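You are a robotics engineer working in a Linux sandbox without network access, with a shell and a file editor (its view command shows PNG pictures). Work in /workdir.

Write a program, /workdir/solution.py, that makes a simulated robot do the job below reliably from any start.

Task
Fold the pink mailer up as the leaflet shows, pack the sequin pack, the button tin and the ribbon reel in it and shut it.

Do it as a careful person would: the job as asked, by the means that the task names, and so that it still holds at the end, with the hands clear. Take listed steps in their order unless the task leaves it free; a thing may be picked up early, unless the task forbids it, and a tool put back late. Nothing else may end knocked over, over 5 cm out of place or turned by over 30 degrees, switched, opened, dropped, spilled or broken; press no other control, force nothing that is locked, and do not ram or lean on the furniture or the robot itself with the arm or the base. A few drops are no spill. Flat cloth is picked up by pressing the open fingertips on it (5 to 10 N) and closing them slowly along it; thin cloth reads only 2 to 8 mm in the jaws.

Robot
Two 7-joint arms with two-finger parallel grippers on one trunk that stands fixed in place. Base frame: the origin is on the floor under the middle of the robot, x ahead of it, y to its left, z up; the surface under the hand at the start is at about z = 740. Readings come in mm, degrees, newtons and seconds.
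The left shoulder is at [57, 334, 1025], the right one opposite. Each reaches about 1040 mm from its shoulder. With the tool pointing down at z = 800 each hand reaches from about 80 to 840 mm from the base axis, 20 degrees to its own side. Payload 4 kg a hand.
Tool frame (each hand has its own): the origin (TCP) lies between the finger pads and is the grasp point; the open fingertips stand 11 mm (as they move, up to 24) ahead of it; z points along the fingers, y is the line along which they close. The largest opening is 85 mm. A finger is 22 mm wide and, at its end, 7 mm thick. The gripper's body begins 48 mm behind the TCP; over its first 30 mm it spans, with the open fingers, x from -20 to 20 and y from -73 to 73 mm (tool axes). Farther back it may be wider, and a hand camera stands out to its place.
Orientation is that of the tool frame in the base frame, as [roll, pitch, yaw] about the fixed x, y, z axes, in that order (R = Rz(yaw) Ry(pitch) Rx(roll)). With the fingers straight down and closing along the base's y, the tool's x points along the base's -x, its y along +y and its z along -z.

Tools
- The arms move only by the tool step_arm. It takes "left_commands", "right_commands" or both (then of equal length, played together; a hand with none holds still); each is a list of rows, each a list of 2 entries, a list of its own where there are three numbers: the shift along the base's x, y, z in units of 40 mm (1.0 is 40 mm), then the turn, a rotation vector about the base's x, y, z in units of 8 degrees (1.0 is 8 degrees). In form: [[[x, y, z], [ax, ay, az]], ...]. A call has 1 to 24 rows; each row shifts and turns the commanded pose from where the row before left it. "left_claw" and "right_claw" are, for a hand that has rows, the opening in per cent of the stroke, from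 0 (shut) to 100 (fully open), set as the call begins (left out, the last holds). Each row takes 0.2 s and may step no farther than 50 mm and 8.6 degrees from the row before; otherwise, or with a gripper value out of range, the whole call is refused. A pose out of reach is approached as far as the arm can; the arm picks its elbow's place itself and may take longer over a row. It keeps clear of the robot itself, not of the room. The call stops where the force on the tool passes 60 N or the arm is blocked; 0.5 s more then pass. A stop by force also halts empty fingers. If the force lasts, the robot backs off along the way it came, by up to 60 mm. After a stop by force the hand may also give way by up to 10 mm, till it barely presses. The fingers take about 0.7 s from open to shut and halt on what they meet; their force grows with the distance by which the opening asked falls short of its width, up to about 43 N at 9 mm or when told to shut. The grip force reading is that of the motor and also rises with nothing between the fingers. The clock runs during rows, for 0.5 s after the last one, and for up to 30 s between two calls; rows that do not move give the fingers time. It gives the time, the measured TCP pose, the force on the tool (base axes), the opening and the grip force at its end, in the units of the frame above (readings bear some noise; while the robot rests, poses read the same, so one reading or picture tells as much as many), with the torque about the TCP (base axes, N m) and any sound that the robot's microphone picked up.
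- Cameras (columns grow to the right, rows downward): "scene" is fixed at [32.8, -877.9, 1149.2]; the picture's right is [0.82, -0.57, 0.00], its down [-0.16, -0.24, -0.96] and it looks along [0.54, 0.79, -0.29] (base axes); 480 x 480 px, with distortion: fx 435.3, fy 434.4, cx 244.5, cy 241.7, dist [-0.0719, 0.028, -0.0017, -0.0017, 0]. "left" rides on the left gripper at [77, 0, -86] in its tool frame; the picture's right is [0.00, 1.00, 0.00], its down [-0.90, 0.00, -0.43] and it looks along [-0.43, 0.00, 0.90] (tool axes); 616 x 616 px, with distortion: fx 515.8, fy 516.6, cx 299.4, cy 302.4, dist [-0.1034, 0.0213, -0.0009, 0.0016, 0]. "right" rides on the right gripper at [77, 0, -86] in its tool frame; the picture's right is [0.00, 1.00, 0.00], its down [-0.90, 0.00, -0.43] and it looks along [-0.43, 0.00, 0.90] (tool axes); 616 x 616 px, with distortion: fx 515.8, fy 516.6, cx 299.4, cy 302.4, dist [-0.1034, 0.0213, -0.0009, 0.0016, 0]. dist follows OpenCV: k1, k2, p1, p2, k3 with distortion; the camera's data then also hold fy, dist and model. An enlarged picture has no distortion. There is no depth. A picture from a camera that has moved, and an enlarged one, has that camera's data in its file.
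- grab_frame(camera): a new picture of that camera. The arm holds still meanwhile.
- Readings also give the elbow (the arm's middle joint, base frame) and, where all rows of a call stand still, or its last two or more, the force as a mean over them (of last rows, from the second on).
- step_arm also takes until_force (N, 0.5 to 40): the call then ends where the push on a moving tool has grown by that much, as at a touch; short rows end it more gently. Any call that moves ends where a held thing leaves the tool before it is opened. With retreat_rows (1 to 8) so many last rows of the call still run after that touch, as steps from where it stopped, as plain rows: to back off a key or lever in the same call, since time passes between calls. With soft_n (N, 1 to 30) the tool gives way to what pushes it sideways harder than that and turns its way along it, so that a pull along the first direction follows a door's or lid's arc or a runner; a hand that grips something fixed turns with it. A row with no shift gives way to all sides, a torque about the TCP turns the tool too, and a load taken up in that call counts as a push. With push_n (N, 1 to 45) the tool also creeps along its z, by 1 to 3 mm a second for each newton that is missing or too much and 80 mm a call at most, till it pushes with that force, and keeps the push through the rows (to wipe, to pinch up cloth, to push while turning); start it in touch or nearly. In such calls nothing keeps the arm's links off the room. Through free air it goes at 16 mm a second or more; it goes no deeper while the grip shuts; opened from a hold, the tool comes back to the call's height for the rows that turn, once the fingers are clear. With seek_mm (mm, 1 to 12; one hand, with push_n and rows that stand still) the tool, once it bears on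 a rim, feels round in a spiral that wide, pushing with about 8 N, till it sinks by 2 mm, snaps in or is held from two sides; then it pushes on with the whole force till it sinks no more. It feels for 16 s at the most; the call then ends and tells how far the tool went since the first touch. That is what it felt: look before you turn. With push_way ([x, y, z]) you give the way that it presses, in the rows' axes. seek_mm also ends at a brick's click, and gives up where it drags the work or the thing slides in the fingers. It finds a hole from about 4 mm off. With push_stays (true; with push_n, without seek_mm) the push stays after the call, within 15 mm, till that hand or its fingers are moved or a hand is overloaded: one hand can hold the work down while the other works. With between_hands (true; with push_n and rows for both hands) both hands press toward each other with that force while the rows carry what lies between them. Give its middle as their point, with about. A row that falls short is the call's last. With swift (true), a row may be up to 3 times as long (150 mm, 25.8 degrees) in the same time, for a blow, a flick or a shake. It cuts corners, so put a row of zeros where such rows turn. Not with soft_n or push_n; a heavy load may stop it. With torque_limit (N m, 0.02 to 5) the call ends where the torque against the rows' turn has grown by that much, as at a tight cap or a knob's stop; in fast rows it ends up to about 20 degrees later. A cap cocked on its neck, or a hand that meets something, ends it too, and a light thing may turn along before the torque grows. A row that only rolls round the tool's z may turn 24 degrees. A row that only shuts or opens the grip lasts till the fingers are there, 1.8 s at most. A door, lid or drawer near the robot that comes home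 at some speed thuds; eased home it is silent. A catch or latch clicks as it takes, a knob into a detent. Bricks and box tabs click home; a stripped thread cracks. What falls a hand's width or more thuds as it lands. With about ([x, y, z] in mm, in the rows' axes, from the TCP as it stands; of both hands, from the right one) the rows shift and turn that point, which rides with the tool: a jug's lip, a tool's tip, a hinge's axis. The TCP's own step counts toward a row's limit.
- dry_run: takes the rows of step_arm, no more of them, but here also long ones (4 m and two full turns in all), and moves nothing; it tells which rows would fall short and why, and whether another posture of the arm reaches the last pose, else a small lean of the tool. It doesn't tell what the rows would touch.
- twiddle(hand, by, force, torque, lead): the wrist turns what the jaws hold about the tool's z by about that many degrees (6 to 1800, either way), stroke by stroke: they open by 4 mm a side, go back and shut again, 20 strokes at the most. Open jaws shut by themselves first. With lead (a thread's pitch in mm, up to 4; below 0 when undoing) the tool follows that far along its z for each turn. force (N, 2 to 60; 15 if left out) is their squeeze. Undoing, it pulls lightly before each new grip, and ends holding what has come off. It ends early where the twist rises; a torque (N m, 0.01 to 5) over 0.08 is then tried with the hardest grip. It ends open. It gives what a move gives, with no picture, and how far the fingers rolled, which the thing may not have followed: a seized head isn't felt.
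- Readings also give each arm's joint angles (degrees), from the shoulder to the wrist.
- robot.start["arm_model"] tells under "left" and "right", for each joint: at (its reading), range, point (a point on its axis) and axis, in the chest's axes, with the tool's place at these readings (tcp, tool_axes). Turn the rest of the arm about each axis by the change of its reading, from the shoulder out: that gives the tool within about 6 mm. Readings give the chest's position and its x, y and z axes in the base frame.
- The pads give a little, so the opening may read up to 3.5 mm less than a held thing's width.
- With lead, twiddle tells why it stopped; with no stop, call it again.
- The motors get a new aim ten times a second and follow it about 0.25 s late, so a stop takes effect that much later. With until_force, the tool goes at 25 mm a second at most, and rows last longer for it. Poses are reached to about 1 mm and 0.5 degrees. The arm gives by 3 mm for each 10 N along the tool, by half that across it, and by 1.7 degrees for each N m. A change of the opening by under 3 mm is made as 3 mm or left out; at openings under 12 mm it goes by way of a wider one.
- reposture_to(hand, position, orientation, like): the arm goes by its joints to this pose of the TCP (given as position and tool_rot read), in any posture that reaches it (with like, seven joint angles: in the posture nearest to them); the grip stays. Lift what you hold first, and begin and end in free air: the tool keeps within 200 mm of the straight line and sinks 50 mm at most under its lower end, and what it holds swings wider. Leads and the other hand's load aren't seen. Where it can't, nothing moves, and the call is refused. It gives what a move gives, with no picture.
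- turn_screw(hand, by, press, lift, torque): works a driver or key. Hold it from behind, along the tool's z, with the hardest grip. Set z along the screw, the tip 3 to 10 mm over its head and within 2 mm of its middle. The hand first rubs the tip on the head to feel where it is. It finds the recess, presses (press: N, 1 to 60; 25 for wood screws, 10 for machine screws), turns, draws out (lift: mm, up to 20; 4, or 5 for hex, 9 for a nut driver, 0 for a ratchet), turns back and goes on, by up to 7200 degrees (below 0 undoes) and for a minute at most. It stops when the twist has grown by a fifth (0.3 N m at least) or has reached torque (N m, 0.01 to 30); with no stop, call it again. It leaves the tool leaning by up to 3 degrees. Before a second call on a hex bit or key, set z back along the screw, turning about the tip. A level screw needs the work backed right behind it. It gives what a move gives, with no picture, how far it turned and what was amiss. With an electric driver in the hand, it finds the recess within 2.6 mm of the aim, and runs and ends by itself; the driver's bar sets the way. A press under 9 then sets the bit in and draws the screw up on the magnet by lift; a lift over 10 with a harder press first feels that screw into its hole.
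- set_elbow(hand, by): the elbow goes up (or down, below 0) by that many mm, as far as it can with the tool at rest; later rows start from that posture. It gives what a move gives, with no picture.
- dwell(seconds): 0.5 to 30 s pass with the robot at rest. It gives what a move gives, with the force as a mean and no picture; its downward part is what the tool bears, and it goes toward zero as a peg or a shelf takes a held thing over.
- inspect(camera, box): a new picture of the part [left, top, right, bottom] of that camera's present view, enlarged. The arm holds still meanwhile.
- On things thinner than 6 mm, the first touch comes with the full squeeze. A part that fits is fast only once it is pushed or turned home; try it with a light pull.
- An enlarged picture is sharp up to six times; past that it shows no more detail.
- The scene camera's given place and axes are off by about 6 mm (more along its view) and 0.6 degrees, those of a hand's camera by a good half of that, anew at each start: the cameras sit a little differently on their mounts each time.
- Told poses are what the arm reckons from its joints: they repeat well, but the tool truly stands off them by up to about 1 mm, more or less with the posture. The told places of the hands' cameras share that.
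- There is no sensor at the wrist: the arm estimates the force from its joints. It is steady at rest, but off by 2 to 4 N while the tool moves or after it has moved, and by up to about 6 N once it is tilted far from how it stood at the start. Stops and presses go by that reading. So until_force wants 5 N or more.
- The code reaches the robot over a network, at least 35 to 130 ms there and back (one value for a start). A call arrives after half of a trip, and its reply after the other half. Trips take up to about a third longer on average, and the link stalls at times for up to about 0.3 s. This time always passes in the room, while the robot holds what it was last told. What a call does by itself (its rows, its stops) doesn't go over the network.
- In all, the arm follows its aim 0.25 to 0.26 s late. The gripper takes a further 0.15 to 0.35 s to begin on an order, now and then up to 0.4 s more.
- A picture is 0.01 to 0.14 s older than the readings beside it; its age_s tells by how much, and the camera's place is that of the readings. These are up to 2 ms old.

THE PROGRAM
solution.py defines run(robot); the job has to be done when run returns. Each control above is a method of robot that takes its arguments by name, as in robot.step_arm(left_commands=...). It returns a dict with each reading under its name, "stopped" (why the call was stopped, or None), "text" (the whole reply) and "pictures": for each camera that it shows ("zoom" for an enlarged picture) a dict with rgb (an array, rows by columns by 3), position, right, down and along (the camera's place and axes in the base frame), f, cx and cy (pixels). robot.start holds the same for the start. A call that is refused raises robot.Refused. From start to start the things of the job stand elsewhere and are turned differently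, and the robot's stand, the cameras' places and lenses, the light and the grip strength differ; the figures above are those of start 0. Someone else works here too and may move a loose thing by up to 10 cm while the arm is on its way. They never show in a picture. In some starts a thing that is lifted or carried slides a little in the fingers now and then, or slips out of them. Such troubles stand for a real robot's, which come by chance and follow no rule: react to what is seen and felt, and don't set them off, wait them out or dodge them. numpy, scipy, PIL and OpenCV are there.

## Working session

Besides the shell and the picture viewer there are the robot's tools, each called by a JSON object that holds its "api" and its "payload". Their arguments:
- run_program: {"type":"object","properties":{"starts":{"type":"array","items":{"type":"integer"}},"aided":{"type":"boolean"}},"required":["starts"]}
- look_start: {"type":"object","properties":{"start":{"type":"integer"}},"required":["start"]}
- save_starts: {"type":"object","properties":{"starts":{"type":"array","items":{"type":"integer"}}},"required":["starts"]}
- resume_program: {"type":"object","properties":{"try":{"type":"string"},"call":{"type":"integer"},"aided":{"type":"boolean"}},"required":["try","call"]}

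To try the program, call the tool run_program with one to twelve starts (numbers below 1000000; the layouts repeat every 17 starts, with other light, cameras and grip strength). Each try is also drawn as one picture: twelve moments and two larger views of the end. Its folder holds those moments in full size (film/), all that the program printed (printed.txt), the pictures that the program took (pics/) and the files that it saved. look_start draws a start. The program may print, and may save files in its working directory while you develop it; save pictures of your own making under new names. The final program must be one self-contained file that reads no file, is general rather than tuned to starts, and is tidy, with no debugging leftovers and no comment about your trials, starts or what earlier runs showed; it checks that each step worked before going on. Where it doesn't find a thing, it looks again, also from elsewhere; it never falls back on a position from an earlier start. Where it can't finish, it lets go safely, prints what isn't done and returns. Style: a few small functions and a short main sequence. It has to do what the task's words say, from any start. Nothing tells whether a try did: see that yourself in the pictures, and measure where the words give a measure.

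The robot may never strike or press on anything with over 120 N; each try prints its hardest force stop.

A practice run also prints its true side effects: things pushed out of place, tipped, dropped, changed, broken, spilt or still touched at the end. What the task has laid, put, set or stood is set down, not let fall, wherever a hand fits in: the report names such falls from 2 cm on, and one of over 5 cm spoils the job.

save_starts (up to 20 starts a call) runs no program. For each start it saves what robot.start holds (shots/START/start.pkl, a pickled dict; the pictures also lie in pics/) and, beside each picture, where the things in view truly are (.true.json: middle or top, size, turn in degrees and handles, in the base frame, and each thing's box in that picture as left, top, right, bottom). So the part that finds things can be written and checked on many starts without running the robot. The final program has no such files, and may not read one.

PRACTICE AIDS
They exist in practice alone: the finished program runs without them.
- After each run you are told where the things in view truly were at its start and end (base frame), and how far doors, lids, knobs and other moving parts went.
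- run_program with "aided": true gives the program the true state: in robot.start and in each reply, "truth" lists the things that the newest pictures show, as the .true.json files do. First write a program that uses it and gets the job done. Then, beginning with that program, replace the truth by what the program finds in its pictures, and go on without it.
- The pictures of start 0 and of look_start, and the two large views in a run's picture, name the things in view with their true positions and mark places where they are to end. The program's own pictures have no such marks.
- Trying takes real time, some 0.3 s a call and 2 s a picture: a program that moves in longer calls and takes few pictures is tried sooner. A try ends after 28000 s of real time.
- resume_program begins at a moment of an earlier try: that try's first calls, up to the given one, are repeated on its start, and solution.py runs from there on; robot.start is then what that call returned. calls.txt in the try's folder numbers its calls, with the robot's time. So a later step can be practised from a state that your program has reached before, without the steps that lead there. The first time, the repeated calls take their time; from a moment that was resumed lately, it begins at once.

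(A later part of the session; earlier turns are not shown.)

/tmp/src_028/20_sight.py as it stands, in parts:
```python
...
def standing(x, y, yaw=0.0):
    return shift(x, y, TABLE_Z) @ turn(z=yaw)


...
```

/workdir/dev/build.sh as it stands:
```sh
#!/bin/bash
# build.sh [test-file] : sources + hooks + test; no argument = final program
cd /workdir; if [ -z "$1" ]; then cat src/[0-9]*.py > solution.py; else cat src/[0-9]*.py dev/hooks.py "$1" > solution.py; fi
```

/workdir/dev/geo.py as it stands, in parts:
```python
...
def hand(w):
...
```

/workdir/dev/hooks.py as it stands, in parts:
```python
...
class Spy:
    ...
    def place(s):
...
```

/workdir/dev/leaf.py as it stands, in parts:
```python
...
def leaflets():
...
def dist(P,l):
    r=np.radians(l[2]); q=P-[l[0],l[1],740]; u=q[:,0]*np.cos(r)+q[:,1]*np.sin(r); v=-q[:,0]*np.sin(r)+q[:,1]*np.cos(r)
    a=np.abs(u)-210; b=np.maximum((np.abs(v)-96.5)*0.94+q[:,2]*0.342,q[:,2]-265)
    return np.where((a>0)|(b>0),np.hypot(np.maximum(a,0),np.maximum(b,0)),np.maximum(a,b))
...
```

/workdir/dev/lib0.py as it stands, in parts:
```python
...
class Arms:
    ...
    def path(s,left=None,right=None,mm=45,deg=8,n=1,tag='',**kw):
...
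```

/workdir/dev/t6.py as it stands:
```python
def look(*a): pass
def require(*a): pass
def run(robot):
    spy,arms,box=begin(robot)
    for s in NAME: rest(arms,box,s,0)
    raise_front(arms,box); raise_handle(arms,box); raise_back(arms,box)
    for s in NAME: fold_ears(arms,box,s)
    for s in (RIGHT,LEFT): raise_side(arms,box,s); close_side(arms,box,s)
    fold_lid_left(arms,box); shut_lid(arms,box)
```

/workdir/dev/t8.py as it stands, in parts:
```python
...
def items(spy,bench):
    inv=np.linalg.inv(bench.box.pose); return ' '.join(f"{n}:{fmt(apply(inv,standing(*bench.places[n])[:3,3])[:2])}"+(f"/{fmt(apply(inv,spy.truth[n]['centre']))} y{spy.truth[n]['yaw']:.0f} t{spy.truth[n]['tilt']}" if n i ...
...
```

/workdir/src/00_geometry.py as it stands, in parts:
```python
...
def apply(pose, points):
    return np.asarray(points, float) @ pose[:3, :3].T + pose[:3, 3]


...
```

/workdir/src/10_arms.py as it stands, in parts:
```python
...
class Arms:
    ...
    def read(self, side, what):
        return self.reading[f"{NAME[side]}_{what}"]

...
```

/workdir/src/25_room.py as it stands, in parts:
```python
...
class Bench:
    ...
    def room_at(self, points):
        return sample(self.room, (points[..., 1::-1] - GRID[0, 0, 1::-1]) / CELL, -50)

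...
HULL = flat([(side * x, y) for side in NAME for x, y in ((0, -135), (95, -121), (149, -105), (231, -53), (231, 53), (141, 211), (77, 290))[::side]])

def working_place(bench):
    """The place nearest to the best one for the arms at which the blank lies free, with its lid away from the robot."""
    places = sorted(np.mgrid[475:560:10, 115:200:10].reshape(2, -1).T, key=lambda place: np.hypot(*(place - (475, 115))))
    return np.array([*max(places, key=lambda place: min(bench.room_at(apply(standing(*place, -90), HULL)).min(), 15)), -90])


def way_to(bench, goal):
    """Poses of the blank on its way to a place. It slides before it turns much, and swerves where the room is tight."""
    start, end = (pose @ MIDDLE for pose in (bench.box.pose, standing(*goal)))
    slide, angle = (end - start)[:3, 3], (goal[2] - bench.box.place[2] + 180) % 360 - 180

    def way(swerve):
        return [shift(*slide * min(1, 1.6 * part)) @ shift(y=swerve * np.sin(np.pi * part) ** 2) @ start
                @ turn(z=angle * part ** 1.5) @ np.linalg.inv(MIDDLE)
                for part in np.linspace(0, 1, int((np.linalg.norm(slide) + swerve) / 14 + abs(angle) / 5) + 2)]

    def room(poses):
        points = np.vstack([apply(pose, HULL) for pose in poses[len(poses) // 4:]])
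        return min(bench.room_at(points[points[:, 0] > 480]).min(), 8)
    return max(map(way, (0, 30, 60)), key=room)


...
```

```bash
cd /workdir && cat >> dev/leaf.py <<'E'
    if len(sys.argv)>2:
        l=L[int(sys.argv[2])]; print(l)
        for st in r.trace[12:]:
            p,R,w=st['right']; d={k:dist(v@R.T+p,l) for k,v in geo.hand(w).items()}; k=min(d,key=lambda k:d[k].min())
            if d[k].min()<22 and 'right' in st['moving']: print(st['fn'],p.round(),k,round(d[k].min()),(geo.hand(w)[k]@R.T+p)[d[k].argmin()].round())
E
python3 dev/leaf.py "[(475,115,-90)]" 0;  python3 dev/leaf.py "[(475,135,-90),(465,135,-90),(475,155,-90),(483,143,-86),(467,143,-94)]"; python3 - <<'E'
import sys; sys.path.insert(0,'/workdir/dev'); import leaf
print({k:tuple(round(x) for x in v) for k,v in leaf.leaflets().items()})
E
```

```text
== (475, 115, -90) time 484
   pry:rfast=29 roll_side:rj7=4 roll_side:lj7=1 pin_wall:lj7=8 rest:lj7=7
   0:6(sweep_ear) 3:47(sweep_ear) 6:19(sweep_ear)
(679.0, -352.0, -82.0)
sweep_ear [564. -64. 846.] box 17 [ 590. -146.  887.]
sweep_ear [564. -64. 801.] box 3 [ 585. -152.  835.]
sweep_ear [568. -54. 791.] box 3 [ 585. -152.  835.]
sweep_ear [571. -44. 780.] box 3 [ 585. -153.  836.]
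sweep_ear [575. -33. 770.] box 3 [ 586. -150.  833.]
sweep_ear [566. -33. 770.] box 10 [ 579. -146.  829.]
sweep_ear [558. -33. 770.] box 17 [ 570. -146.  829.]
sweep_ear [549. -37. 771.] box 22 [ 564. -143.  823.]
pry [ 484. -118.  769.] wrist 21 [ 634. -143. 1025.]
pry [ 484. -120.  769.] link+ 18 [ 570. -139.  811.]
pry [ 484. -121.  768.] link+ 11 [ 570. -146.  807.]
pry [ 484. -123.  768.] link+ 6 [ 571. -153.  802.]
pry [ 484. -123.  772.] link+ 7 [ 571. -152.  806.]
pry [ 484. -122.  776.] link+ 8 [ 571. -151.  810.]
pry [ 482. -120.  781.] link+ 17 [ 564. -150.  814.]
fold_wing [563. -66. 886.] link+ 11 [ 612. -139.  914.]
fold_wing [564. -56. 880.] palm 17 [ 599. -143.  911.]
fold_wing [565. -45. 873.] palm 18 [ 599. -138.  907.]
== (475, 135, -90) time 484
   pry:rfast=28 roll_side:rj7=6 rest:lfast=29 roll_side:lj7=0
   0:15(sweep_ear) 3:49(sweep_ear) 6:26(sweep_ear)
== (465, 135, -90) time 484
   pry:rfast=28 sweep_ear:lj7=8 roll_side:rj7=6 rest:lfast=30 roll_side:lj7=0
   0:23(sweep_ear) 3:58(sweep_ear) 6:34(sweep_ear)
== (475, 155, -90) time 486
   pry:rfast=26 sweep_ear:lj7=7 roll_side:rj7=8 rest:lfast=35 roll_side:lj7=2 pin_wall:lj7=4 ease_off:lj7=8 rest:lj7=3
   0:29(sweep_ear) 3:55(sweep_ear) 6:37(sweep_ear)
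== (483, 143, -86) time 485
   pry:rfast=27 roll_side:rj7=4 roll_side:lj7=0 pin_wall:lj7=6 rest:lj7=6
   0:3(pry) 3:32(sweep_ear) 6:15(sweep_ear) 10:53(pry) 11:58(pry) 12:39(pry)
== (467, 143, -94) time 486
   pry:rfast=26 sweep_ear:lj7=6 rest:lfast=39 roll_side:lj7=1 pin_wall:lj7=2 ease_off:lj7=6 rest:lj7=1
   0:37(sweep_ear) 6:47(sweep_ear)
{0: (679, -352, -82), 1: (770, -274, -93), 2: (831, -331, -90), 3: (715, -311, -92), 4: (846, -368, -90), 5: (817, -388, -90), 6: (687, -331, -90), 7: (750, -406, -98), 8: (725, -396, -92), 9: (822, -249, -80), 10: (704, -387, -97), 11: (726, -382, -89), 12: (701, -424, -91), 13: (794, -425, -95), 14: (787, -248, -98), 15: (761, -392, -91), 16: (747, -305, -100)}
```

```bash
cd /workdir && cat dev/plan.py; python3 - <<'E'
p='/workdir/src/25_room.py'; s=open(p).read()
a=s.index('def working_place'); b=s.index('def way_to')
s=s[:a]+'''def working_place(bench):
    """The place that suits the arms best at which the blank, with its lid away from the robot, and the right hand have room."""
    needed = np.vstack([HULL, (280, 100, 0)])
    places = sorted(np.mgrid[470:565:5, 50:180:10].reshape(2, -1).T, key=lambda place: place[0] + 0.2 * abs(place @ (0.7, 1) - 450))
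    return np.array([*max(places, key=lambda place: min(bench.room_at(apply(standing(*place, -90), needed)).min(), 15)), -90])


'''+s[b:]
open(p,'w').write(s)
E
```

```text
"""offline check of the room-making plan on recorded surveys, with the kinematic fake"""
import sys,os,glob,pickle,re,numpy as np; sys.path.insert(0,'/workdir/dev'); import fake,leaf,geo,cv2
os.makedirs('/tmp/off',exist_ok=True); os.chdir('/tmp/off'); L=leaf.leaflets(); ims=[]
for f in sorted(glob.glob('/workdir/runs/027*/survey.pkl')):
    d=pickle.load(open(f,'rb')); s=int(f.split('start')[1].split('/')[0])
    g={}; exec(compile(open('/workdir/solution.py').read(),'solution','exec'),g)
    r=fake.Fake(s,None); V=iter(d['views']); r.grab_frame=lambda camera:{'pictures':{camera:next(V)['pic']},'text':''}
    spy=g['Spy'](r); spy.quiet=True; arms=g['Arms'](spy); bench=g['Bench'](arms); box=bench.box; goal=g['working_place'](bench)
    im=cv2.cvtColor(np.uint8(np.clip(bench.room*8,0,110)),cv2.COLOR_GRAY2BGR); im=cv2.resize(im,None,fx=2,fy=2); pr=lambda P:np.int32((np.atleast_2d(P)[:,1::-1]-(-750,150))/2.5)
    old={k:v.copy() for k,v in bench.places.items()}; way=g['way_to'](bench,goal)
    for k,p in enumerate(way[::3]+way[-1:]): cv2.polylines(im,[pr(g['apply'](p,g['HULL']))],True,(255,255,255) if k==0 else (0,255,0) if p is way[-1] else (150,90,200),1)
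    dl=min(leaf.dist(g['apply'](p,g['flat'](np.vstack([g['spread'](v[3],10) for v in g['PANELS'].values()]))),L[s]).min() for p in way[2:])
    arms.picture=lambda side:None; g['find_item']=lambda item,p:bench.places[item]; g['look']=lambda *a:None
    arms.grip=lambda side,w:(g['Arms'].grip(arms,side,w),w+6)[1]; g['carry']=lambda arms,side,item,*p,**o:(arms.move(side,*p,**o),True)[1]
    n=len(r.trace); t=r.t; g['make_room'](arms,bench,goal); t1=r.t; g['square_up'](arms,bench,goal)
    for k in old:
        cv2.circle(im,pr(old[k])[0].tolist(),10,(0,255,255),1); cv2.circle(im,pr(bench.places[k])[0].tolist(),10,(0,160,255),2)
    for st in r.trace[n:]:
        if st['fn']=='slide_blank':
            for h,c in (('left',(255,100,0)),('right',(0,0,255))):
                if st[h][0][2]<770: cv2.circle(im,pr(st[h][0])[0].tolist(),2,c,-1)
    dh=min((leaf.dist(leaf.points(st,'right'),L[s]).min(),st['fn']) for st in r.trace)
    notes={}
    for l in open('log.txt'):
        for k,v in re.findall(r'((?:left|right) \w+|gap)=(-?\d+)',l): notes[l.split()[1]+':'+k.replace(' ','')]=v
    print(s,goal,f'room {t1-t:.0f}s square {r.t-t1:.0f}s blank-leaflet {dl:.0f} hand-leaflet {dh[0]:.0f} {dh[1]}',*[f'{k}={v}' for k,v in notes.items() if 'fast' not in k])
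    im=im[::-1,::-1].copy(); cv2.putText(im,str(s),(4,20),0,0.7,(255,255,255),2); ims.append(im[40:,40:-30])
while len(ims)%3: ims.append(0*ims[0])
cv2.imwrite('/workdir/dev/a.png',np.vstack([np.hstack(ims[i:i+3]) for i in range(0,len(ims),3)]))
```

```bash
cd /workdir && sed -i "s/bench=g\['Bench'\](arms);/bench=g['Bench'](); bench.survey(arms);/" dev/plan.py && echo > /tmp/empty.py && dev/build.sh /tmp/empty.py && python3 dev/plan.py; dev/build.sh dev/t6.py;  python3 dev/leaf.py "[(470,120,-90),(470,140,-90),(535,80,-90),(545,75,-90),(510,90,-90)]"
```

```text
0 [470 160 -90] room 13s square 17s blank-leaflet 89 hand-leaflet 58 slide_blank
1 [470 120 -90] room 0s square 26s blank-leaflet 13 hand-leaflet 112 slide_blank
11 [470 120 -90] room 12s square 20s blank-leaflet 61 hand-leaflet 117 slide_blank
12 [470 120 -90] room 14s square 24s blank-leaflet 61 hand-leaflet 125 <lambda> pick_up:leftj4=6 <lambda>:leftj4=7
13 [480 110 -90] room 13s square 24s blank-leaflet 19 hand-leaflet 169 slide_blank survey:rightj7=1
15 [470 120 -90] room 13s square 21s blank-leaflet 61 hand-leaflet 54 slide_blank
4 [530  80 -90] room 28s square 20s blank-leaflet 62 hand-leaflet 15 pick_up
5 [470 120 -90] room 13s square 22s blank-leaflet 43 hand-leaflet 142 slide_blank survey:rightj7=4
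7 [470 120 -90] room 12s square 38s blank-leaflet 43 hand-leaflet 59 slide_blank
8 [470 120 -90] room 26s square 25s blank-leaflet 72 hand-leaflet 79 slide_blank
== (470, 120, -90) time 484
   pry:rfast=29 roll_side:rj7=5 rest:lfast=25 roll_side:lj7=0 pin_wall:lj7=7 rest:lj7=6
   0:12(sweep_ear) 3:52(sweep_ear) 6:25(sweep_ear)
== (470, 140, -90) time 486
   pry:rfast=28 sweep_ear:lj7=7 roll_side:rj7=6 rest:lfast=31 roll_side:lj7=4 pin_wall:lj7=0 ease_off:lj7=3 rest:lj7=1
   0:21(sweep_ear) 3:54(sweep_ear) 6:33(sweep_ear)
== (535, 80, -90) time 484
   pry:rfast=28 roll_side:rj7=1 roll_side:lj7=1
   0:-44(sweep_ear) 1:29(rest) 3:-10(sweep_ear) 6:-36(sweep_ear) 7:58(sweep_ear) 8:19(sweep_ear) 9:25(rest) 10:11(sweep_ear) 11:5(sweep_ear) 12:14(sweep_ear) 14:17(pin) 15:42(sweep_ear) 16:40(sweep_ear)
== (545, 75, -90) time 488
   pry:rfast=27 roll_side:rj7=0 roll_side:lj7=3 rest:lj7=7
   0:-52(sweep_ear) 1:20(pin) 3:-20(sweep_ear) 6:-44(sweep_ear) 7:48(sweep_ear) 8:9(sweep_ear) 9:14(rest) 10:1(sweep_ear) 11:-3(sweep_ear) 12:6(pry) 14:7(pin) 15:32(sweep_ear) 16:30(sweep_ear)
== (510, 90, -90) time 484
   pry:rfast=30 roll_side:rj7=2 roll_side:lj7=1
   0:-23(sweep_ear) 1:48(pin) 3:14(sweep_ear) 6:-14(sweep_ear) 8:44(sweep_ear) 9:44(pin) 10:34(sweep_ear) 11:30(sweep_ear) 12:39(sweep_ear) 14:41(pin)
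```

```bash
cd /workdir && dev/build.sh dev/t8.py && python3 -m pyflakes solution.py 2>/dev/null | head; python3 -c "exec(open('solution.py').read())" && rm -f log.txt
```

```text
(no output)
```

{"api": "run_program", "payload": {"starts": [0,2,3,6,9,10], "aided": true}}

```text
start 0: the program ran to its end; ended at 621 s after 336 calls; force stops 0; side effects: trim mailer front is still touched; trim mailer left inner is still touched; picture: runs/030_start0/film.png
truly, at the start (base frame, mm): pink mailer middle [502.0, 138.0, 741.0], turned -97.0 degrees; sequin pack middle [353.0, 312.0, 748.0], turned 96.0 degrees; pink mailer inside top [506.0, 138.0, 743.0], turned -97.0 degrees; button tin middle [445.0, -260.0, 748.0], turned -128.0 degrees; ribbon reel middle [389.0, -141.0, 748.0], turned -46.0 degrees; pink mailer left wall top middle [522.0, 302.0, 741.0], turned to 0.0 degrees (shut 90.0, open 0.0); pink mailer left inner wall middle [526.0, 336.0, 741.0], turned to 0.0 degrees (shut 90.0, open 0.0); pink mailer left outer wall middle [518.0, 267.0, 741.0], turned to -0.0 degrees (shut 90.0, open 0.0); pink mailer left front ear middle [428.0, 269.0, 741.0], turned to -0.0 degrees (shut 90.0, open 0.0); pink mailer left back ear middle [605.0, 248.0, 741.0], turned to 0.0 degrees (shut 90.0, open 0.0); pink mailer right inner wall middle [478.0, -60.0, 741.0], turned to 0.0 degrees (shut 90.0, open 0.0); pink mailer right wall top middle [482.0, -26.0, 741.0], turned to 0.0 degrees (shut 90.0, open 0.0); pink mailer front wall middle [413.0, 149.0, 741.0], turned to 0.0 degrees (shut 90.0, open 0.0); pink mailer left lid wing middle [694.0, 226.0, 741.0], turned to 0.0 degrees (shut 90.0, open 0.0); pink mailer back wall middle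 [592.0, 127.0, 741.0], turned to -0.0 degrees (shut 90.0, open 0.0); pink mailer right outer wall middle [487.0, 9.0, 741.0], turned to -0.0 degrees (shut 90.0, open 0.0)
truly, at the end (base frame, mm): pink mailer middle [584.0, -112.0, 947.0], turned 67.0 degrees; sequin pack middle [504.0, 165.0, 748.0], turned 90.0 degrees; button tin middle [445.0, -260.0, 748.0], turned -128.0 degrees; ribbon reel middle [389.0, -141.0, 748.0], turned -46.0 degrees; pink mailer lid middle [457.0, -96.0, 907.0], turned to 0.0 degrees (shut 90.0, open 0.0); pink mailer left wall top middle [499.0, -151.0, 1012.0], turned to 94.2 degrees (shut 90.0, open 0.0); pink mailer tuck flap middle [379.0, -60.0, 909.0], turned to 0.1 degrees (shut 90.0, open 0.0); pink mailer front wall middle [574.0, -64.0, 993.0], turned to 89.4 degrees (shut 90.0, open 0.0); pink mailer left lid wing middle [424.0, -171.0, 980.0], turned to 4.8 degrees (shut 90.0, open 0.0); pink mailer left outer wall middle [526.0, -167.0, 1013.0], turned to 89.6 degrees (shut 90.0, open 0.0); pink mailer back wall middle [537.0, -133.0, 904.0], turned to 89.5 degrees (shut 90.0, open 0.0); pink mailer right wall top middle [556.0, -19.0, 887.0], turned to 94.5 degrees (shut 90.0, open 0.0); pink mailer right inner wall middle [583.0, -35.0, 889.0], turned to 84.9 degrees (shut 90.0, open 0.0); pink mailer right lid wing middle [489.0, -19.0, 834.0], turned to 0.4 degrees (shut 90.0, open 0.0); pink mailer right outer wall middle [585.0, -30.0, 884.0], turned to 89.6 degrees (shut 90.0, open 0.0); leaflet middle [679.0, -352.0, 873.0], turned -82.0 degrees
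truly, parts that move: pink mailer left wall top turns from 90 (shut) to 0 (open) degrees: 0 at the start, -0.4 to 98.4 on the way, 94.2 at the end; pink mailer left inner wall turns from 90 (shut) to 0 (open) degrees: 0 at the start, 0 to 109.1 on the way, 85.1 at the end; pink mailer left outer wall turns from 90 (shut) to 0 (open) degrees: -0 at the start, -0 to 90.4 on the way, 89.6 at the end; pink mailer left front ear turns from 90 (shut) to 0 (open) degrees: -0 at the start, -21.9 to 142.3 on the way, 89.5 at the end; pink mailer left back ear turns from 90 (shut) to 0 (open) degrees: 0 at the start, -16.1 to 137.8 on the way, 89.5 at the end; pink mailer right inner wall turns from 90 (shut) to 0 (open) degrees: 0 at the start, -56.9 to 110.2 on the way, 84.9 at the end; pink mailer right wall top turns from 90 (shut) to 0 (open) degrees: 0 at the start, -0.4 to 97.7 on the way, 94.5 at the end; pink mailer front wall turns from 90 (shut) to 0 (open) degrees: 0 at the start, 0 to 144.3 on the way, 89.4 at the end
Stopped, because the mailer can't be made out. Not done: pack the sequin pack, pack the button tin, pack the ribbon reel, fold the tuck flap and the left wing, shut the lid.

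start 2: the program ran to its end; ended at 682 s after 365 calls; force stops 0; side effects: none; picture: runs/030_start2/film.png
truly, at the start (base frame, mm): pink mailer middle [493.0, 138.0, 741.0], turned -61.0 degrees; sequin pack middle [626.0, 483.0, 748.0], turned -155.0 degrees; pink mailer inside top [496.0, 140.0, 743.0], turned -61.0 degrees; button tin middle [616.0, -294.0, 748.0], turned 105.0 degrees; ribbon reel middle [567.0, -201.0, 748.0], turned 65.0 degrees; pink mailer right inner wall middle [588.0, -36.0, 741.0], turned to 0.0 degrees (shut 90.0, open 0.0); pink mailer right front ear middle [473.0, -11.0, 741.0], turned to -0.0 degrees (shut 90.0, open 0.0); pink mailer left wall top middle [413.0, 283.0, 741.0], turned to 0.0 degrees (shut 90.0, open 0.0); pink mailer left outer wall middle [430.0, 252.0, 741.0], turned to -0.0 degrees (shut 90.0, open 0.0); pink mailer left back ear middle [512.0, 287.0, 741.0], turned to 0.0 degrees (shut 90.0, open 0.0); pink mailer left inner wall middle [397.0, 313.0, 741.0], turned to 0.0 degrees (shut 90.0, open 0.0); pink mailer right wall top middle [572.0, -6.0, 741.0], turned to 0.0 degrees (shut 90.0, open 0.0); pink mailer right outer wall middle [555.0, 24.0, 741.0], turned to -0.0 degrees (shut 90.0, open 0.0); pink mailer left front ear middle [356.0, 202.0, 741.0], turned to -0.0 degrees (shut 90.0, open 0.0); pink mailer left lid wing middle [597.0, 322.0, 741.0], turned to 0.0 degrees (shut 90.0, open 0.0); pink mailer back wall middle [572.0, 182.0, 741.0], turned to -0.0 degrees (shut 90.0, open 0.0)
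truly, at the end (base frame, mm): pink mailer right wall top middle [467.0, 70.0, 804.0], turned to 91.8 degrees (shut 90.0, open 0.0); pink mailer left wall top middle [467.0, 260.0, 804.0], turned to 94.3 degrees (shut 90.0, open 0.0); pink mailer right lid wing middle [467.0, 79.0, 781.0], turned to 91.2 degrees (shut 90.0, open 0.0); pink mailer right outer wall middle [467.0, 67.0, 773.0], turned to 89.6 degrees (shut 90.0, open 0.0); pink mailer left lid wing middle [467.0, 253.0, 781.0], turned to 88.1 degrees (shut 90.0, open 0.0); pink mailer left outer wall middle [467.0, 264.0, 773.0], turned to 89.6 degrees (shut 90.0, open 0.0); pink mailer right inner wall middle [467.0, 74.0, 773.0], turned to 87.5 degrees (shut 90.0, open 0.0); pink mailer left inner wall middle [467.0, 257.0, 773.0], turned to 85.9 degrees (shut 90.0, open 0.0); pink mailer lid middle [467.0, 165.0, 805.0], turned to 88.9 degrees (shut 90.0, open 0.0); pink mailer tuck flap middle [411.0, 165.0, 776.0], turned to 90.8 degrees (shut 90.0, open 0.0); pink mailer front wall middle [408.0, 165.0, 773.0], turned to 89.2 degrees (shut 90.0, open 0.0); pink mailer back wall middle [525.0, 165.0, 773.0], turned to 91.1 degrees (shut 90.0, open 0.0)
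truly, parts that move: pink mailer right inner wall turns from 90 (shut) to 0 (open) degrees: 0 at the start, -10 to 110.2 on the way, 87.5 at the end; pink mailer right front ear turns from 90 (shut) to 0 (open) degrees: -0 at the start, -19.3 to 143.3 on the way, 89.5 at the end; pink mailer left wall top turns from 90 (shut) to 0 (open) degrees: 0 at the start, -0.2 to 98.5 on the way, 94.3 at the end; pink mailer left outer wall turns from 90 (shut) to 0 (open) degrees: -0 at the start, -0 to 90.4 on the way, 89.6 at the end; pink mailer left back ear turns from 90 (shut) to 0 (open) degrees: 0 at the start, -14.7 to 139 on the way, 89.5 at the end; pink mailer left inner wall turns from 90 (shut) to 0 (open) degrees: 0 at the start, 0 to 109.1 on the way, 85.9 at the end; pink mailer right wall top turns from 90 (shut) to 0 (open) degrees: 0 at the start, -7.9 to 97 on the way, 91.8 at the end; pink mailer right outer wall turns from 90 (shut) to 0 (open) degrees: -0 at the start, -0.2 to 90.4 on the way, 89.6 at the end
The mailer is folded, packed and shut.

start 3: the program ran to its end; ended at 507 s after 268 calls; force stops 0; side effects: none; picture: runs/030_start3/film.png
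truly, at the start (base frame, mm): pink mailer middle [386.0, 39.0, 741.0], turned -50.0 degrees; sequin pack middle [411.0, 376.0, 748.0], turned -15.0 degrees; pink mailer inside top [389.0, 41.0, 743.0], turned -50.0 degrees; button tin middle [488.0, -383.0, 748.0], turned -92.0 degrees; ribbon reel middle [326.0, -193.0, 748.0], turned 113.0 degrees; pink mailer left lid wing middle [452.0, 239.0, 741.0], turned to 0.0 degrees (shut 90.0, open 0.0); pink mailer right inner wall middle [515.0, -113.0, 741.0], turned to 0.0 degrees (shut 90.0, open 0.0); pink mailer lid middle [523.0, 155.0, 741.0], turned to -0.0 degrees (shut 90.0, open 0.0); leaflet middle [715.0, -311.0, 873.0], turned -92.0 degrees; pink mailer right wall top middle [493.0, -87.0, 741.0], turned to 0.0 degrees (shut 90.0, open 0.0); pink mailer tuck flap middle [588.0, 210.0, 741.0], turned to -0.0 degrees (shut 90.0, open 0.0); pink mailer right front ear middle [397.0, -111.0, 741.0], turned to -0.0 degrees (shut 90.0, open 0.0); pink mailer left back ear middle [376.0, 189.0, 741.0], turned to 0.0 degrees (shut 90.0, open 0.0); pink mailer right outer wall middle [470.0, -60.0, 741.0], turned to -0.0 degrees (shut 90.0, open 0.0); pink mailer back wall middle [455.0, 97.0, 741.0], turned to -0.0 degrees (shut 90.0, open 0.0); pink mailer right lid wing middle [595.0, 71.0, 741.0], turned to 0.0 degrees (shut 90.0, open 0.0)
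truly, at the end (base frame, mm): pink mailer middle [465.0, 135.0, 741.0], turned -85.0 degrees; sequin pack middle [410.0, 446.0, 748.0], turned -45.0 degrees; pink mailer inside top [469.0, 135.0, 743.0], turned -85.0 degrees; button tin middle [488.0, -383.0, 748.0], turned -92.0 degrees; ribbon reel middle [326.0, -193.0, 748.0], turned 113.0 degrees; pink mailer left front ear middle [420.0, 231.0, 774.0], turned to 81.1 degrees (shut 90.0, open 0.0); pink mailer left back ear middle [494.0, 237.0, 775.0], turned to 80.0 degrees (shut 90.0, open 0.0); pink mailer right inner wall middle [475.0, 19.0, 815.0], turned to 69.3 degrees (shut 90.0, open 0.0); pink mailer right lid wing middle [550.0, 32.0, 862.0], turned to 0.1 degrees (shut 90.0, open 0.0); pink mailer left outer wall middle [454.0, 265.0, 742.0], turned to 0.0 degrees (shut 90.0, open 0.0); pink mailer right wall top middle [477.0, -4.0, 793.0], turned to 23.4 degrees (shut 90.0, open 0.0); pink mailer left lid wing middle [529.0, 251.0, 862.0], turned to 4.3 degrees (shut 90.0, open 0.0); pink mailer left wall top middle [451.0, 299.0, 742.0], turned to 0.1 degrees (shut 90.0, open 0.0); pink mailer front wall middle [403.0, 130.0, 773.0], turned to 84.4 degrees (shut 90.0, open 0.0); pink mailer right front ear middle [438.0, 34.0, 774.0], turned to 82.0 degrees (shut 90.0, open 0.0); pink mailer right outer wall middle [475.0, 17.0, 766.0], turned to 49.8 degrees (shut 90.0, open 0.0)
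truly, parts that move: pink mailer left lid wing turns from 90 (shut) to 0 (open) degrees: 0 at the start, -11.8 to 99.3 on the way, 4.3 at the end; pink mailer right inner wall turns from 90 (shut) to 0 (open) degrees: 0 at the start, -32.6 to 125 on the way, 69.3 at the end; pink mailer lid turns from 90 (shut) to 0 (open) degrees: -0 at the start, -0.1 to 3 on the way, 0.2 at the end; pink mailer right wall top turns from 90 (shut) to 0 (open) degrees: 0 at the start, -0.4 to 60.5 on the way, 23.4 at the end; pink mailer tuck flap turns from 90 (shut) to 0 (open) degrees: -0 at the start, -0 to 0.1 on the way, 0.1 at the end; pink mailer right front ear turns from 90 (shut) to 0 (open) degrees: -0 at the start, -20.4 to 142.2 on the way, 82 at the end; pink mailer left back ear turns from 90 (shut) to 0 (open) degrees: 0 at the start, -16.2 to 140 on the way, 80 at the end; pink mailer right outer wall turns from 90 (shut) to 0 (open) degrees: -0 at the start, -0.2 to 90.5 on the way, 49.8 at the end
Stopped, because the side flap doesn't roll in. Not done: lock the right wall, raise the left wall, lock the left wall, pack the sequin pack, pack the button tin, pack the ribbon reel, fold the tuck flap and the left wing, shut the lid.

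start 6: the program ran to its end; ended at 497 s after 266 calls; force stops 0; side effects: none; picture: runs/030_start6/film.png
truly, at the start (base frame, mm): pink mailer middle [458.0, 122.0, 741.0], turned -114.0 degrees; sequin pack middle [465.0, 469.0, 748.0], turned 137.0 degrees; pink mailer inside top [462.0, 120.0, 743.0], turned -114.0 degrees; button tin middle [476.0, -306.0, 748.0], turned -144.0 degrees; ribbon reel middle [294.0, -208.0, 748.0], turned 9.0 degrees; pink mailer left outer wall middle [510.0, 241.0, 741.0], turned to -0.0 degrees (shut 90.0, open 0.0); pink mailer left wall top middle [524.0, 273.0, 741.0], turned to 0.0 degrees (shut 90.0, open 0.0); pink mailer left front ear middle [425.0, 269.0, 741.0], turned to -0.0 degrees (shut 90.0, open 0.0); pink mailer right back ear middle [491.0, -25.0, 741.0], turned to 0.0 degrees (shut 90.0, open 0.0); pink mailer left inner wall middle [538.0, 304.0, 741.0], turned to 0.0 degrees (shut 90.0, open 0.0); pink mailer right inner wall middle [378.0, -61.0, 741.0], turned to 0.0 degrees (shut 90.0, open 0.0); pink mailer right wall top middle [392.0, -29.0, 741.0], turned to 0.0 degrees (shut 90.0, open 0.0); pink mailer left back ear middle [588.0, 197.0, 741.0], turned to 0.0 degrees (shut 90.0, open 0.0); pink mailer right outer wall middle [406.0, 3.0, 741.0], turned to -0.0 degrees (shut 90.0, open 0.0); pink mailer front wall middle [375.0, 158.0, 741.0], turned to 0.0 degrees (shut 90.0, open 0.0); pink mailer right lid wing middle [579.0, -51.0, 741.0], turned to 0.0 degrees (shut 90.0, open 0.0)
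truly, at the end (base frame, mm): pink mailer middle [483.0, 194.0, 741.0], turned -88.0 degrees; sequin pack middle [464.0, 498.0, 748.0], turned 135.0 degrees; pink mailer inside top [487.0, 194.0, 743.0], turned -88.0 degrees; button tin middle [476.0, -306.0, 748.0], turned -144.0 degrees; ribbon reel middle [294.0, -208.0, 748.0], turned 9.0 degrees; pink mailer left front ear middle [443.0, 292.0, 774.0], turned to 80.4 degrees (shut 90.0, open 0.0); pink mailer left back ear middle [516.0, 295.0, 775.0], turned to 81.1 degrees (shut 90.0, open 0.0); pink mailer right inner wall middle [487.0, 77.0, 815.0], turned to 73.4 degrees (shut 90.0, open 0.0); pink mailer right lid wing middle [562.0, 87.0, 862.0], turned to 0.2 degrees (shut 90.0, open 0.0); pink mailer left outer wall middle [478.0, 324.0, 742.0], turned to 0.0 degrees (shut 90.0, open 0.0); pink mailer left lid wing middle [551.0, 307.0, 862.0], turned to 4.8 degrees (shut 90.0, open 0.0); pink mailer right wall top middle [488.0, 54.0, 793.0], turned to 18.8 degrees (shut 90.0, open 0.0); pink mailer left wall top middle [476.0, 359.0, 742.0], turned to 0.1 degrees (shut 90.0, open 0.0); pink mailer front wall middle [421.0, 192.0, 773.0], turned to 84.3 degrees (shut 90.0, open 0.0); pink mailer right front ear middle [451.0, 94.0, 774.0], turned to 81.8 degrees (shut 90.0, open 0.0); pink mailer right back ear middle [524.0, 96.0, 775.0], turned to 80.2 degrees (shut 90.0, open 0.0)
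truly, parts that move: pink mailer left outer wall turns from 90 (shut) to 0 (open) degrees: -0 at the start, -0 to 0.9 on the way, 0 at the end; pink mailer left wall top turns from 90 (shut) to 0 (open) degrees: 0 at the start, 0 to 0.1 on the way, 0.1 at the end; pink mailer left front ear turns from 90 (shut) to 0 (open) degrees: -0 at the start, -23 to 140.2 on the way, 80.4 at the end; pink mailer right back ear turns from 90 (shut) to 0 (open) degrees: 0 at the start, -16.4 to 137.7 on the way, 80.2 at the end; pink mailer left inner wall turns from 90 (shut) to 0 (open) degrees: 0 at the start, 0 to 0.1 on the way, 0 at the end; pink mailer right inner wall turns from 90 (shut) to 0 (open) degrees: 0 at the start, -30.6 to 134.3 on the way, 73.4 at the end; pink mailer right wall top turns from 90 (shut) to 0 (open) degrees: 0 at the start, -0.3 to 60.2 on the way, 18.8 at the end; pink mailer left back ear turns from 90 (shut) to 0 (open) degrees: 0 at the start, -16.4 to 141 on the way, 81.1 at the end
Stopped, because the side flap doesn't roll in. Not done: lock the right wall, raise the left wall, lock the left wall, pack the sequin pack, pack the button tin, pack the ribbon reel, fold the tuck flap and the left wing, shut the lid.

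start 9: the program ran to its end; ended at 71 s after 62 calls; force stops 0; side effects: none; picture: runs/030_start9/film.png
truly, at the start (base frame, mm): pink mailer middle [518.0, 134.0, 742.0], turned -113.0 degrees; sequin pack middle [586.0, 413.0, 748.0], turned 8.0 degrees; pink mailer inside top [522.0, 133.0, 743.0], turned -113.0 degrees; button tin middle [462.0, -208.0, 748.0], turned -126.0 degrees; ribbon reel middle [567.0, -233.0, 748.0], turned 110.0 degrees; pink mailer left front ear middle [483.0, 281.0, 742.0], turned to 0.0 degrees (shut 90.0, open 0.0); pink mailer left outer wall middle [569.0, 254.0, 742.0], turned to 0.0 degrees (shut 90.0, open 0.0); pink mailer front wall middle [435.0, 169.0, 742.0], turned to 0.0 degrees (shut 90.0, open 0.0); pink mailer right inner wall middle [441.0, -49.0, 742.0], turned to 0.0 degrees (shut 90.0, open 0.0); pink mailer left wall top middle [582.0, 286.0, 742.0], turned to 0.0 degrees (shut 90.0, open 0.0); pink mailer right wall top middle [454.0, -18.0, 742.0], turned to 0.0 degrees (shut 90.0, open 0.0); pink mailer left inner wall middle [595.0, 318.0, 742.0], turned to 0.0 degrees (shut 90.0, open 0.0); pink mailer right outer wall middle [468.0, 14.0, 742.0], turned to -0.0 degrees (shut 90.0, open 0.0); pink mailer left back ear middle [647.0, 212.0, 742.0], turned to 0.0 degrees (shut 90.0, open 0.0); pink mailer right back ear middle [554.0, -12.0, 742.0], turned to -0.0 degrees (shut 90.0, open 0.0); pink mailer back wall middle [602.0, 99.0, 742.0], turned to 0.0 degrees (shut 90.0, open 0.0)
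truly, at the end (base frame, mm): pink mailer middle [518.0, 134.0, 742.0], turned -113.0 degrees; sequin pack middle [586.0, 413.0, 748.0], turned 8.0 degrees; pink mailer inside top [522.0, 133.0, 743.0], turned -113.0 degrees; button tin middle [462.0, -208.0, 748.0], turned -126.0 degrees; ribbon reel middle [567.0, -233.0, 748.0], turned 110.0 degrees; pink mailer front wall middle [435.0, 169.0, 742.0], turned to 0.0 degrees (shut 90.0, open 0.0); pink mailer left front ear middle [483.0, 281.0, 742.0], turned to 0.0 degrees (shut 90.0, open 0.0); pink mailer left outer wall middle [569.0, 254.0, 742.0], turned to 0.0 degrees (shut 90.0, open 0.0); pink mailer left wall top middle [582.0, 286.0, 742.0], turned to 0.0 degrees (shut 90.0, open 0.0); pink mailer left inner wall middle [595.0, 318.0, 742.0], turned to 0.0 degrees (shut 90.0, open 0.0); pink mailer left back ear middle [647.0, 212.0, 742.0], turned to 0.0 degrees (shut 90.0, open 0.0); pink mailer back wall middle [602.0, 99.0, 742.0], turned to 0.0 degrees (shut 90.0, open 0.0); pink mailer right inner wall middle [441.0, -49.0, 742.0], turned to 0.0 degrees (shut 90.0, open 0.0); pink mailer right front ear middle [389.0, 57.0, 742.0], turned to -0.0 degrees (shut 90.0, open 0.0); pink mailer right wall top middle [454.0, -18.0, 742.0], turned to 0.0 degrees (shut 90.0, open 0.0); pink mailer right outer wall middle [468.0, 14.0, 742.0], turned to -0.0 degrees (shut 90.0, open 0.0)
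truly, parts that move: pink mailer left front ear turns from 90 (shut) to 0 (open) degrees: 0 at the start, 0 to 0 on the way, 0 at the end; pink mailer left outer wall turns from 90 (shut) to 0 (open) degrees: 0 at the start, 0 to 0 on the way, 0 at the end; pink mailer front wall turns from 90 (shut) to 0 (open) degrees: 0 at the start, 0 to 0 on the way, 0 at the end; pink mailer right inner wall turns from 90 (shut) to 0 (open) degrees: 0 at the start, 0 to 0 on the way, 0 at the end; pink mailer left wall top turns from 90 (shut) to 0 (open) degrees: 0 at the start, 0 to 0 on the way, 0 at the end; pink mailer right wall top turns from 90 (shut) to 0 (open) degrees: 0 at the start, 0 to 0 on the way, 0 at the end; pink mailer left inner wall turns from 90 (shut) to 0 (open) degrees: 0 at the start, 0 to 0 on the way, 0 at the end; pink mailer right outer wall turns from 90 (shut) to 0 (open) degrees: -0 at the start, -0 to -0 on the way, -0 at the end
Stopped, because the flat mailer can't be made out. Not done: find the mailer and the three things, lay the blank ready, raise the front wall, lift the lid's left wing, raise the back wall, fold the left ears, fold the right ears, raise the right wall, lock the right wall, raise the left wall, lock the left wall, pack the sequin pack, pack the button tin, pack the ribbon reel, fold the tuck flap and the left wing, shut the lid.

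start 10: the program ran to its end; ended at 506 s after 269 calls; force stops 0; side effects: none; picture: runs/030_start10/film.png
truly, at the start (base frame, mm): pink mailer middle [447.0, -32.0, 741.0], turned -57.0 degrees; sequin pack middle [580.0, 270.0, 748.0], turned 122.0 degrees; pink mailer inside top [450.0, -29.0, 743.0], turned -57.0 degrees; button tin middle [343.0, -387.0, 748.0], turned -178.0 degrees; ribbon reel middle [325.0, -310.0, 748.0], turned 119.0 degrees; pink mailer left back ear middle [456.0, 119.0, 741.0], turned to 0.0 degrees (shut 90.0, open 0.0); pink mailer left outer wall middle [376.0, 78.0, 741.0], turned to -0.0 degrees (shut 90.0, open 0.0); pink mailer back wall middle [523.0, 18.0, 741.0], turned to -0.0 degrees (shut 90.0, open 0.0); pink mailer left wall top middle [357.0, 107.0, 741.0], turned to 0.0 degrees (shut 90.0, open 0.0); pink mailer right front ear middle [437.0, -182.0, 741.0], turned to -0.0 degrees (shut 90.0, open 0.0); pink mailer left lid wing middle [538.0, 159.0, 741.0], turned to 0.0 degrees (shut 90.0, open 0.0); pink mailer right inner wall middle [555.0, -199.0, 741.0], turned to 0.0 degrees (shut 90.0, open 0.0); pink mailer left inner wall middle [338.0, 136.0, 741.0], turned to 0.0 degrees (shut 90.0, open 0.0); pink mailer right wall top middle [536.0, -170.0, 741.0], turned to 0.0 degrees (shut 90.0, open 0.0); leaflet middle [704.0, -387.0, 873.0], turned -97.0 degrees; pink mailer lid middle [597.0, 66.0, 741.0], turned to -0.0 degrees (shut 90.0, open 0.0)
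truly, at the end (base frame, mm): pink mailer middle [467.0, 131.0, 742.0], turned -85.0 degrees; sequin pack middle [630.0, 400.0, 748.0], turned 135.0 degrees; pink mailer inside top [471.0, 131.0, 743.0], turned -85.0 degrees; button tin middle [343.0, -387.0, 748.0], turned -178.0 degrees; ribbon reel middle [325.0, -310.0, 748.0], turned 119.0 degrees; pink mailer left front ear middle [422.0, 227.0, 775.0], turned to 80.5 degrees (shut 90.0, open 0.0); pink mailer left back ear middle [497.0, 233.0, 775.0], turned to 79.7 degrees (shut 90.0, open 0.0); pink mailer left outer wall middle [457.0, 260.0, 742.0], turned to -0.0 degrees (shut 90.0, open 0.0); pink mailer right inner wall middle [477.0, 14.0, 816.0], turned to 71.2 degrees (shut 90.0, open 0.0); pink mailer right lid wing middle [551.0, 27.0, 862.0], turned to 0.1 degrees (shut 90.0, open 0.0); pink mailer left wall top middle [454.0, 295.0, 742.0], turned to 0.1 degrees (shut 90.0, open 0.0); pink mailer right wall top middle [479.0, -9.0, 793.0], turned to 19.8 degrees (shut 90.0, open 0.0); pink mailer left lid wing middle [532.0, 247.0, 862.0], turned to 4.5 degrees (shut 90.0, open 0.0); pink mailer front wall middle [404.0, 126.0, 772.0], turned to 82.1 degrees (shut 90.0, open 0.0); pink mailer left inner wall middle [451.0, 329.0, 742.0], turned to 0.1 degrees (shut 90.0, open 0.0); pink mailer right front ear middle [438.0, 30.0, 775.0], turned to 82.4 degrees (shut 90.0, open 0.0)
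truly, parts that move: pink mailer left back ear turns from 90 (shut) to 0 (open) degrees: 0 at the start, -14.6 to 139.3 on the way, 79.7 at the end; pink mailer left outer wall turns from 90 (shut) to 0 (open) degrees: -0 at the start, -0 to 1.3 on the way, -0 at the end; pink mailer back wall turns from 90 (shut) to 0 (open) degrees: -0 at the start, -0 to 91.4 on the way, 83.7 at the end; pink mailer left wall top turns from 90 (shut) to 0 (open) degrees: 0 at the start, 0 to 0.1 on the way, 0.1 at the end; pink mailer right front ear turns from 90 (shut) to 0 (open) degrees: -0 at the start, -20.4 to 142 on the way, 82.4 at the end; pink mailer left lid wing turns from 90 (shut) to 0 (open) degrees: 0 at the start, -11.7 to 99.2 on the way, 4.5 at the end; pink mailer right inner wall turns from 90 (shut) to 0 (open) degrees: 0 at the start, -36.4 to 132.5 on the way, 71.2 at the end; pink mailer left inner wall turns from 90 (shut) to 0 (open) degrees: 0 at the start, 0 to 0.1 on the way, 0.1 at the end
Stopped, because the side flap doesn't roll in. Not done: lock the right wall, raise the left wall, lock the left wall, pack the sequin pack, pack the button tin, pack the ribbon reel, fold the tuck flap and the left wing, shut the lid.
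```

```bash
cd /workdir/runs; show(){ sed -n "/STAGE $2/,\$p" $1/log.txt | grep -v -E " (rest|look) " | sed -E 's/ t[0-9]+ / /' | cut -c1-${4:-150} | head -$3; }; echo == 3; show 030_start3 "raise_side 1" 38; echo == 0;  show 030_start0 "close_side 1" 50 | tail -42
```

```text
== 3
STAGE raise_side 1 after call 137
138 pin l(-11,-3,20) F-1,1,2 w0.0 
139 pin l(-10,-2,3) F-10,-4,44 
  SEEN 467,121,-88 err -0.6,-0.1,-0.2
141 pry r(254,-1,20) F1,-1,0 w20.0 
142 pry r(246,-1,0) F1,-1,4 
143 pry r(241,-1,0) F15,-1,6 Rt=1
144 pry r(240,-0,9) F13,-2,-1 Rt=5 Ri=5
145 pry r(230,1,8) F6,0,4 Rt=10 Ri=9 Ro=1
146 pry r(213,0,32) F2,1,1 M468,121,741,-87,0 Rt=12 Ri=11 Ro=15
147 raise_side r(109,0,47) F1,-1,-0 F=81 B=76 Rt=-0 Ri=1 Ro=88 Rfe=89 Rbe=89
148 raise_side 
149 raise_side r(264,-0,85) F-0,-2,1 Ro=45 Rfe=81 Rbe=78
  SEEN 469,120,-88 err 1.3,-0.8,-0.6 Ro=45/45
154 ease_off l(-11,-4,20) F-2,1,1 
STAGE close_side 1 after call 156
157 hold_ears l(-100,5,88) F-2,2,-0 w33.6 
  SEEN 467,121,-87 err -1.0,0.0,-0.1
159 draw_ears l(-98,6,21) F0,-0,0 
160 draw_ears l(-95,6,21) F0,2,-1 w3.2 M467,119,742,-87,0 Lfe=88 Lbe=88
161 draw_ears l(-94,6,8) F0,-6,28 M467,120,742,-87,0 F=92 B=89 Lfe=89 Lbe=90
162 hold_ears l(-96,6,7) F-0,3,4 w16.0 M467,120,741,-87,0 F=85 B=83 Lfe=82 Lbe=82
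  SEEN 467,120,-88 err -0.6,0.5,-0.1
164 draw_ears l(-98,6,9) F0,2,-0 Lfe=81 Lbe=80
165 draw_ears l(-96,6,10) F-1,3,4 w2.9 M467,121,741,-87,0 B=82 Lfe=89 Lbe=89
166 draw_ears l(-95,5,7) F-2,-4,28 F=87 B=85 Lfe=90 Lbe=90
  SEEN 467,121,-88 err -0.1,0.3,-0.0
168 roll_side r(231,-5,50) F-1,-1,1 w62.4 Ro=38
169 roll_side r(87,-4,88) F5,-1,15 w70.7 M468,122,741,-87,0 Rt=10 Ri=-33 Ro=90 Rfe=95 Rbe=92
FAILED close_side 1 Failed("the side flap doesn't roll in")
170 let_go r(82,-5,80) F0,-1,1 w84.8 Rt=23 Ri=20 Rfe=90 Rbe=90
171 let_go r(169,-6,167) F-2,-1,2 Rt=13 Ri=4
172 let_go l(-94,7,4) F-2,1,19 w30.7 M467,122,741,-87,0 F=86 B=84 Lfe=88
173 let_go l(-94,-20,62) F0,1,-0 M465,122,741,-87,0 F=84 B=82 Lfe=81 Lbe=80 stopped in row 2 (left hand): the held thing left the tool; the commanded 
179 hold_ears l(-103,6,89) F1,1,-1 w33.9 
  SEEN 464,123,-87 err -1.0,1.0,-0.1
181 draw_ears l(-99,5,22) F1,3,-1 
182 draw_ears l(-97,5,22) F1,2,-1 w3.2 M465,123,743,-87,0 Lfe=88 Lbe=88
== 0
164 draw_ears l(-97,4,9) F1,-0,-0 Lbe=81
165 draw_ears l(-95,4,10) F1,1,-1 w3.1 M476,160,741,-91,0 B=81 Lfe=89 Lbe=89
166 draw_ears l(-94,4,7) F-0,-8,26 M477,160,741,-91,0 F=88 B=84
  SEEN 475,161,-92 err -1.3,0.8,-0.2
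168 roll_side r(230,-5,51) F1,-1,-2 w61.9 Ro=41
169 roll_side r(83,-3,92) F8,-3,19 w69.3 M478,161,741,-91,0 Rt=39 Ri=-57 Ro=91 Rfe=108 Rbe=97
FAILED close_side 1 Failed("the side flap doesn't roll in")
170 let_go r(82,-5,79) F3,-1,-2 w85.0 M478,161,742,-91,0 Lbe=90 Rt=43 Ri=-2 Rfe=90 Rbe=90
171 let_go r(169,-4,167) F2,-0,-1 M478,161,741,-91,0 Rt=22 Ri=-17
172 let_go l(-94,7,4) F2,1,16 w30.8 F=85 Lfe=87 Lbe=89
173 let_go l(-95,-23,68) F0,1,-1 M477,160,741,-90,0 F=84 B=82 Lfe=81 Lbe=79 stopped in row 2 (left hand): the held thing left the tool; the commanded 
179 hold_ears l(-100,4,89) F2,-0,0 w33.9 
  SEEN 475,162,-91 err -1.9,1.4,-0.3 Ri=0/-17
181 draw_ears l(-97,5,22) F1,1,1 
182 draw_ears l(-97,5,21) F0,-0,0 w3.1 M476,162,742,-91,0 Lfe=88 Lbe=88
183 draw_ears l(-95,5,12) F1,-10,35 M476,162,741,-91,0 F=92 B=90 Lfe=90 Lbe=90
184 hold_ears l(-96,4,7) F1,0,-1 w16.1 F=85 B=83 Lfe=82 Lbe=82
  SEEN 475,163,-91 err -0.9,1.1,-0.1 Ri=0/-17
186 draw_ears l(-99,5,10) F0,0,-1 M476,161,741,-91,0 Lbe=79
187 draw_ears l(-97,5,11) F-1,0,2 w2.8 M476,164,741,-91,0 B=82 Lfe=89 Lbe=89
188 draw_ears l(-95,5,7) F-0,-6,25 M477,164,741,-91,0 F=88 B=86 Lfe=90 Lbe=90
  SEEN 475,165,-91 err -1.3,1.4,-0.3 Ri=0/-17
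190 roll_side r(231,-5,51) F1,-2,-1 w62.3 Ro=45
191 roll_side r(83,-5,80) F4,-2,-2 w62.3 Rt=42 Ri=0 Ro=90 Rfe=90 Rbe=90
192 roll_side r(76,-5,38) F0,-1,2 w62.3 Rt=64 Ri=44
193 roll_side r(81,-5,28) F1,-1,1 w48.6 Rt=85 Ri=46 Ro=87
194 roll_side r(84,-5,14) F0,-1,2 w36.8 Rt=98 Ri=56 Ro=89
195 roll_side r(91,-6,13) F-0,-1,3 w34.6 Rt=94 Ri=67 Ro=90
196 lock_side l(-92,5,7) F2,0,4 r(97,-6,12) F0,-1,1 w9.1 M476,163,741,-91,0 Rt=70 Ri=110 stopped in row 2 (right hand): the held thing left the tool; 
197 lock_side l(-92,5,7) F2,-5,24 r(97,-6,12) F4,-3,4 M477,163,741,-91,0
198 lock_side r(97,-6,11) F12,-10,31 
199 lock_side Rt=72 Ri=108
200 lock_side r(94,-5,12) F1,-0,0 w30.1 M477,163,742,-91,0 Rt=74 Ri=105
201 lock_side r(96,-5,80) F1,-1,0 
202 press_wall r(94,-5,100) F0,-1,-0 
203 press_wall r(94,-5,81) F-1,-3,-0 w0.0 
204 press_wall r(92,-4,67) F6,-7,24 M477,163,741,-91,0 Rt=94 Ri=86 heard: click, click
205 close_side 
206 ease_off r(94,-5,88) F1,-1,-1 M477,163,742,-91,0 Rt=93
210 close_side l(-96,6,9) F1,0,0 w33.9 M478,163,741,-91,0 B=88 Lfe=81 Lbe=79
211 ease_off l(-96,6,44) F1,2,-2 
STAGE raise_side -1 after call 214
```

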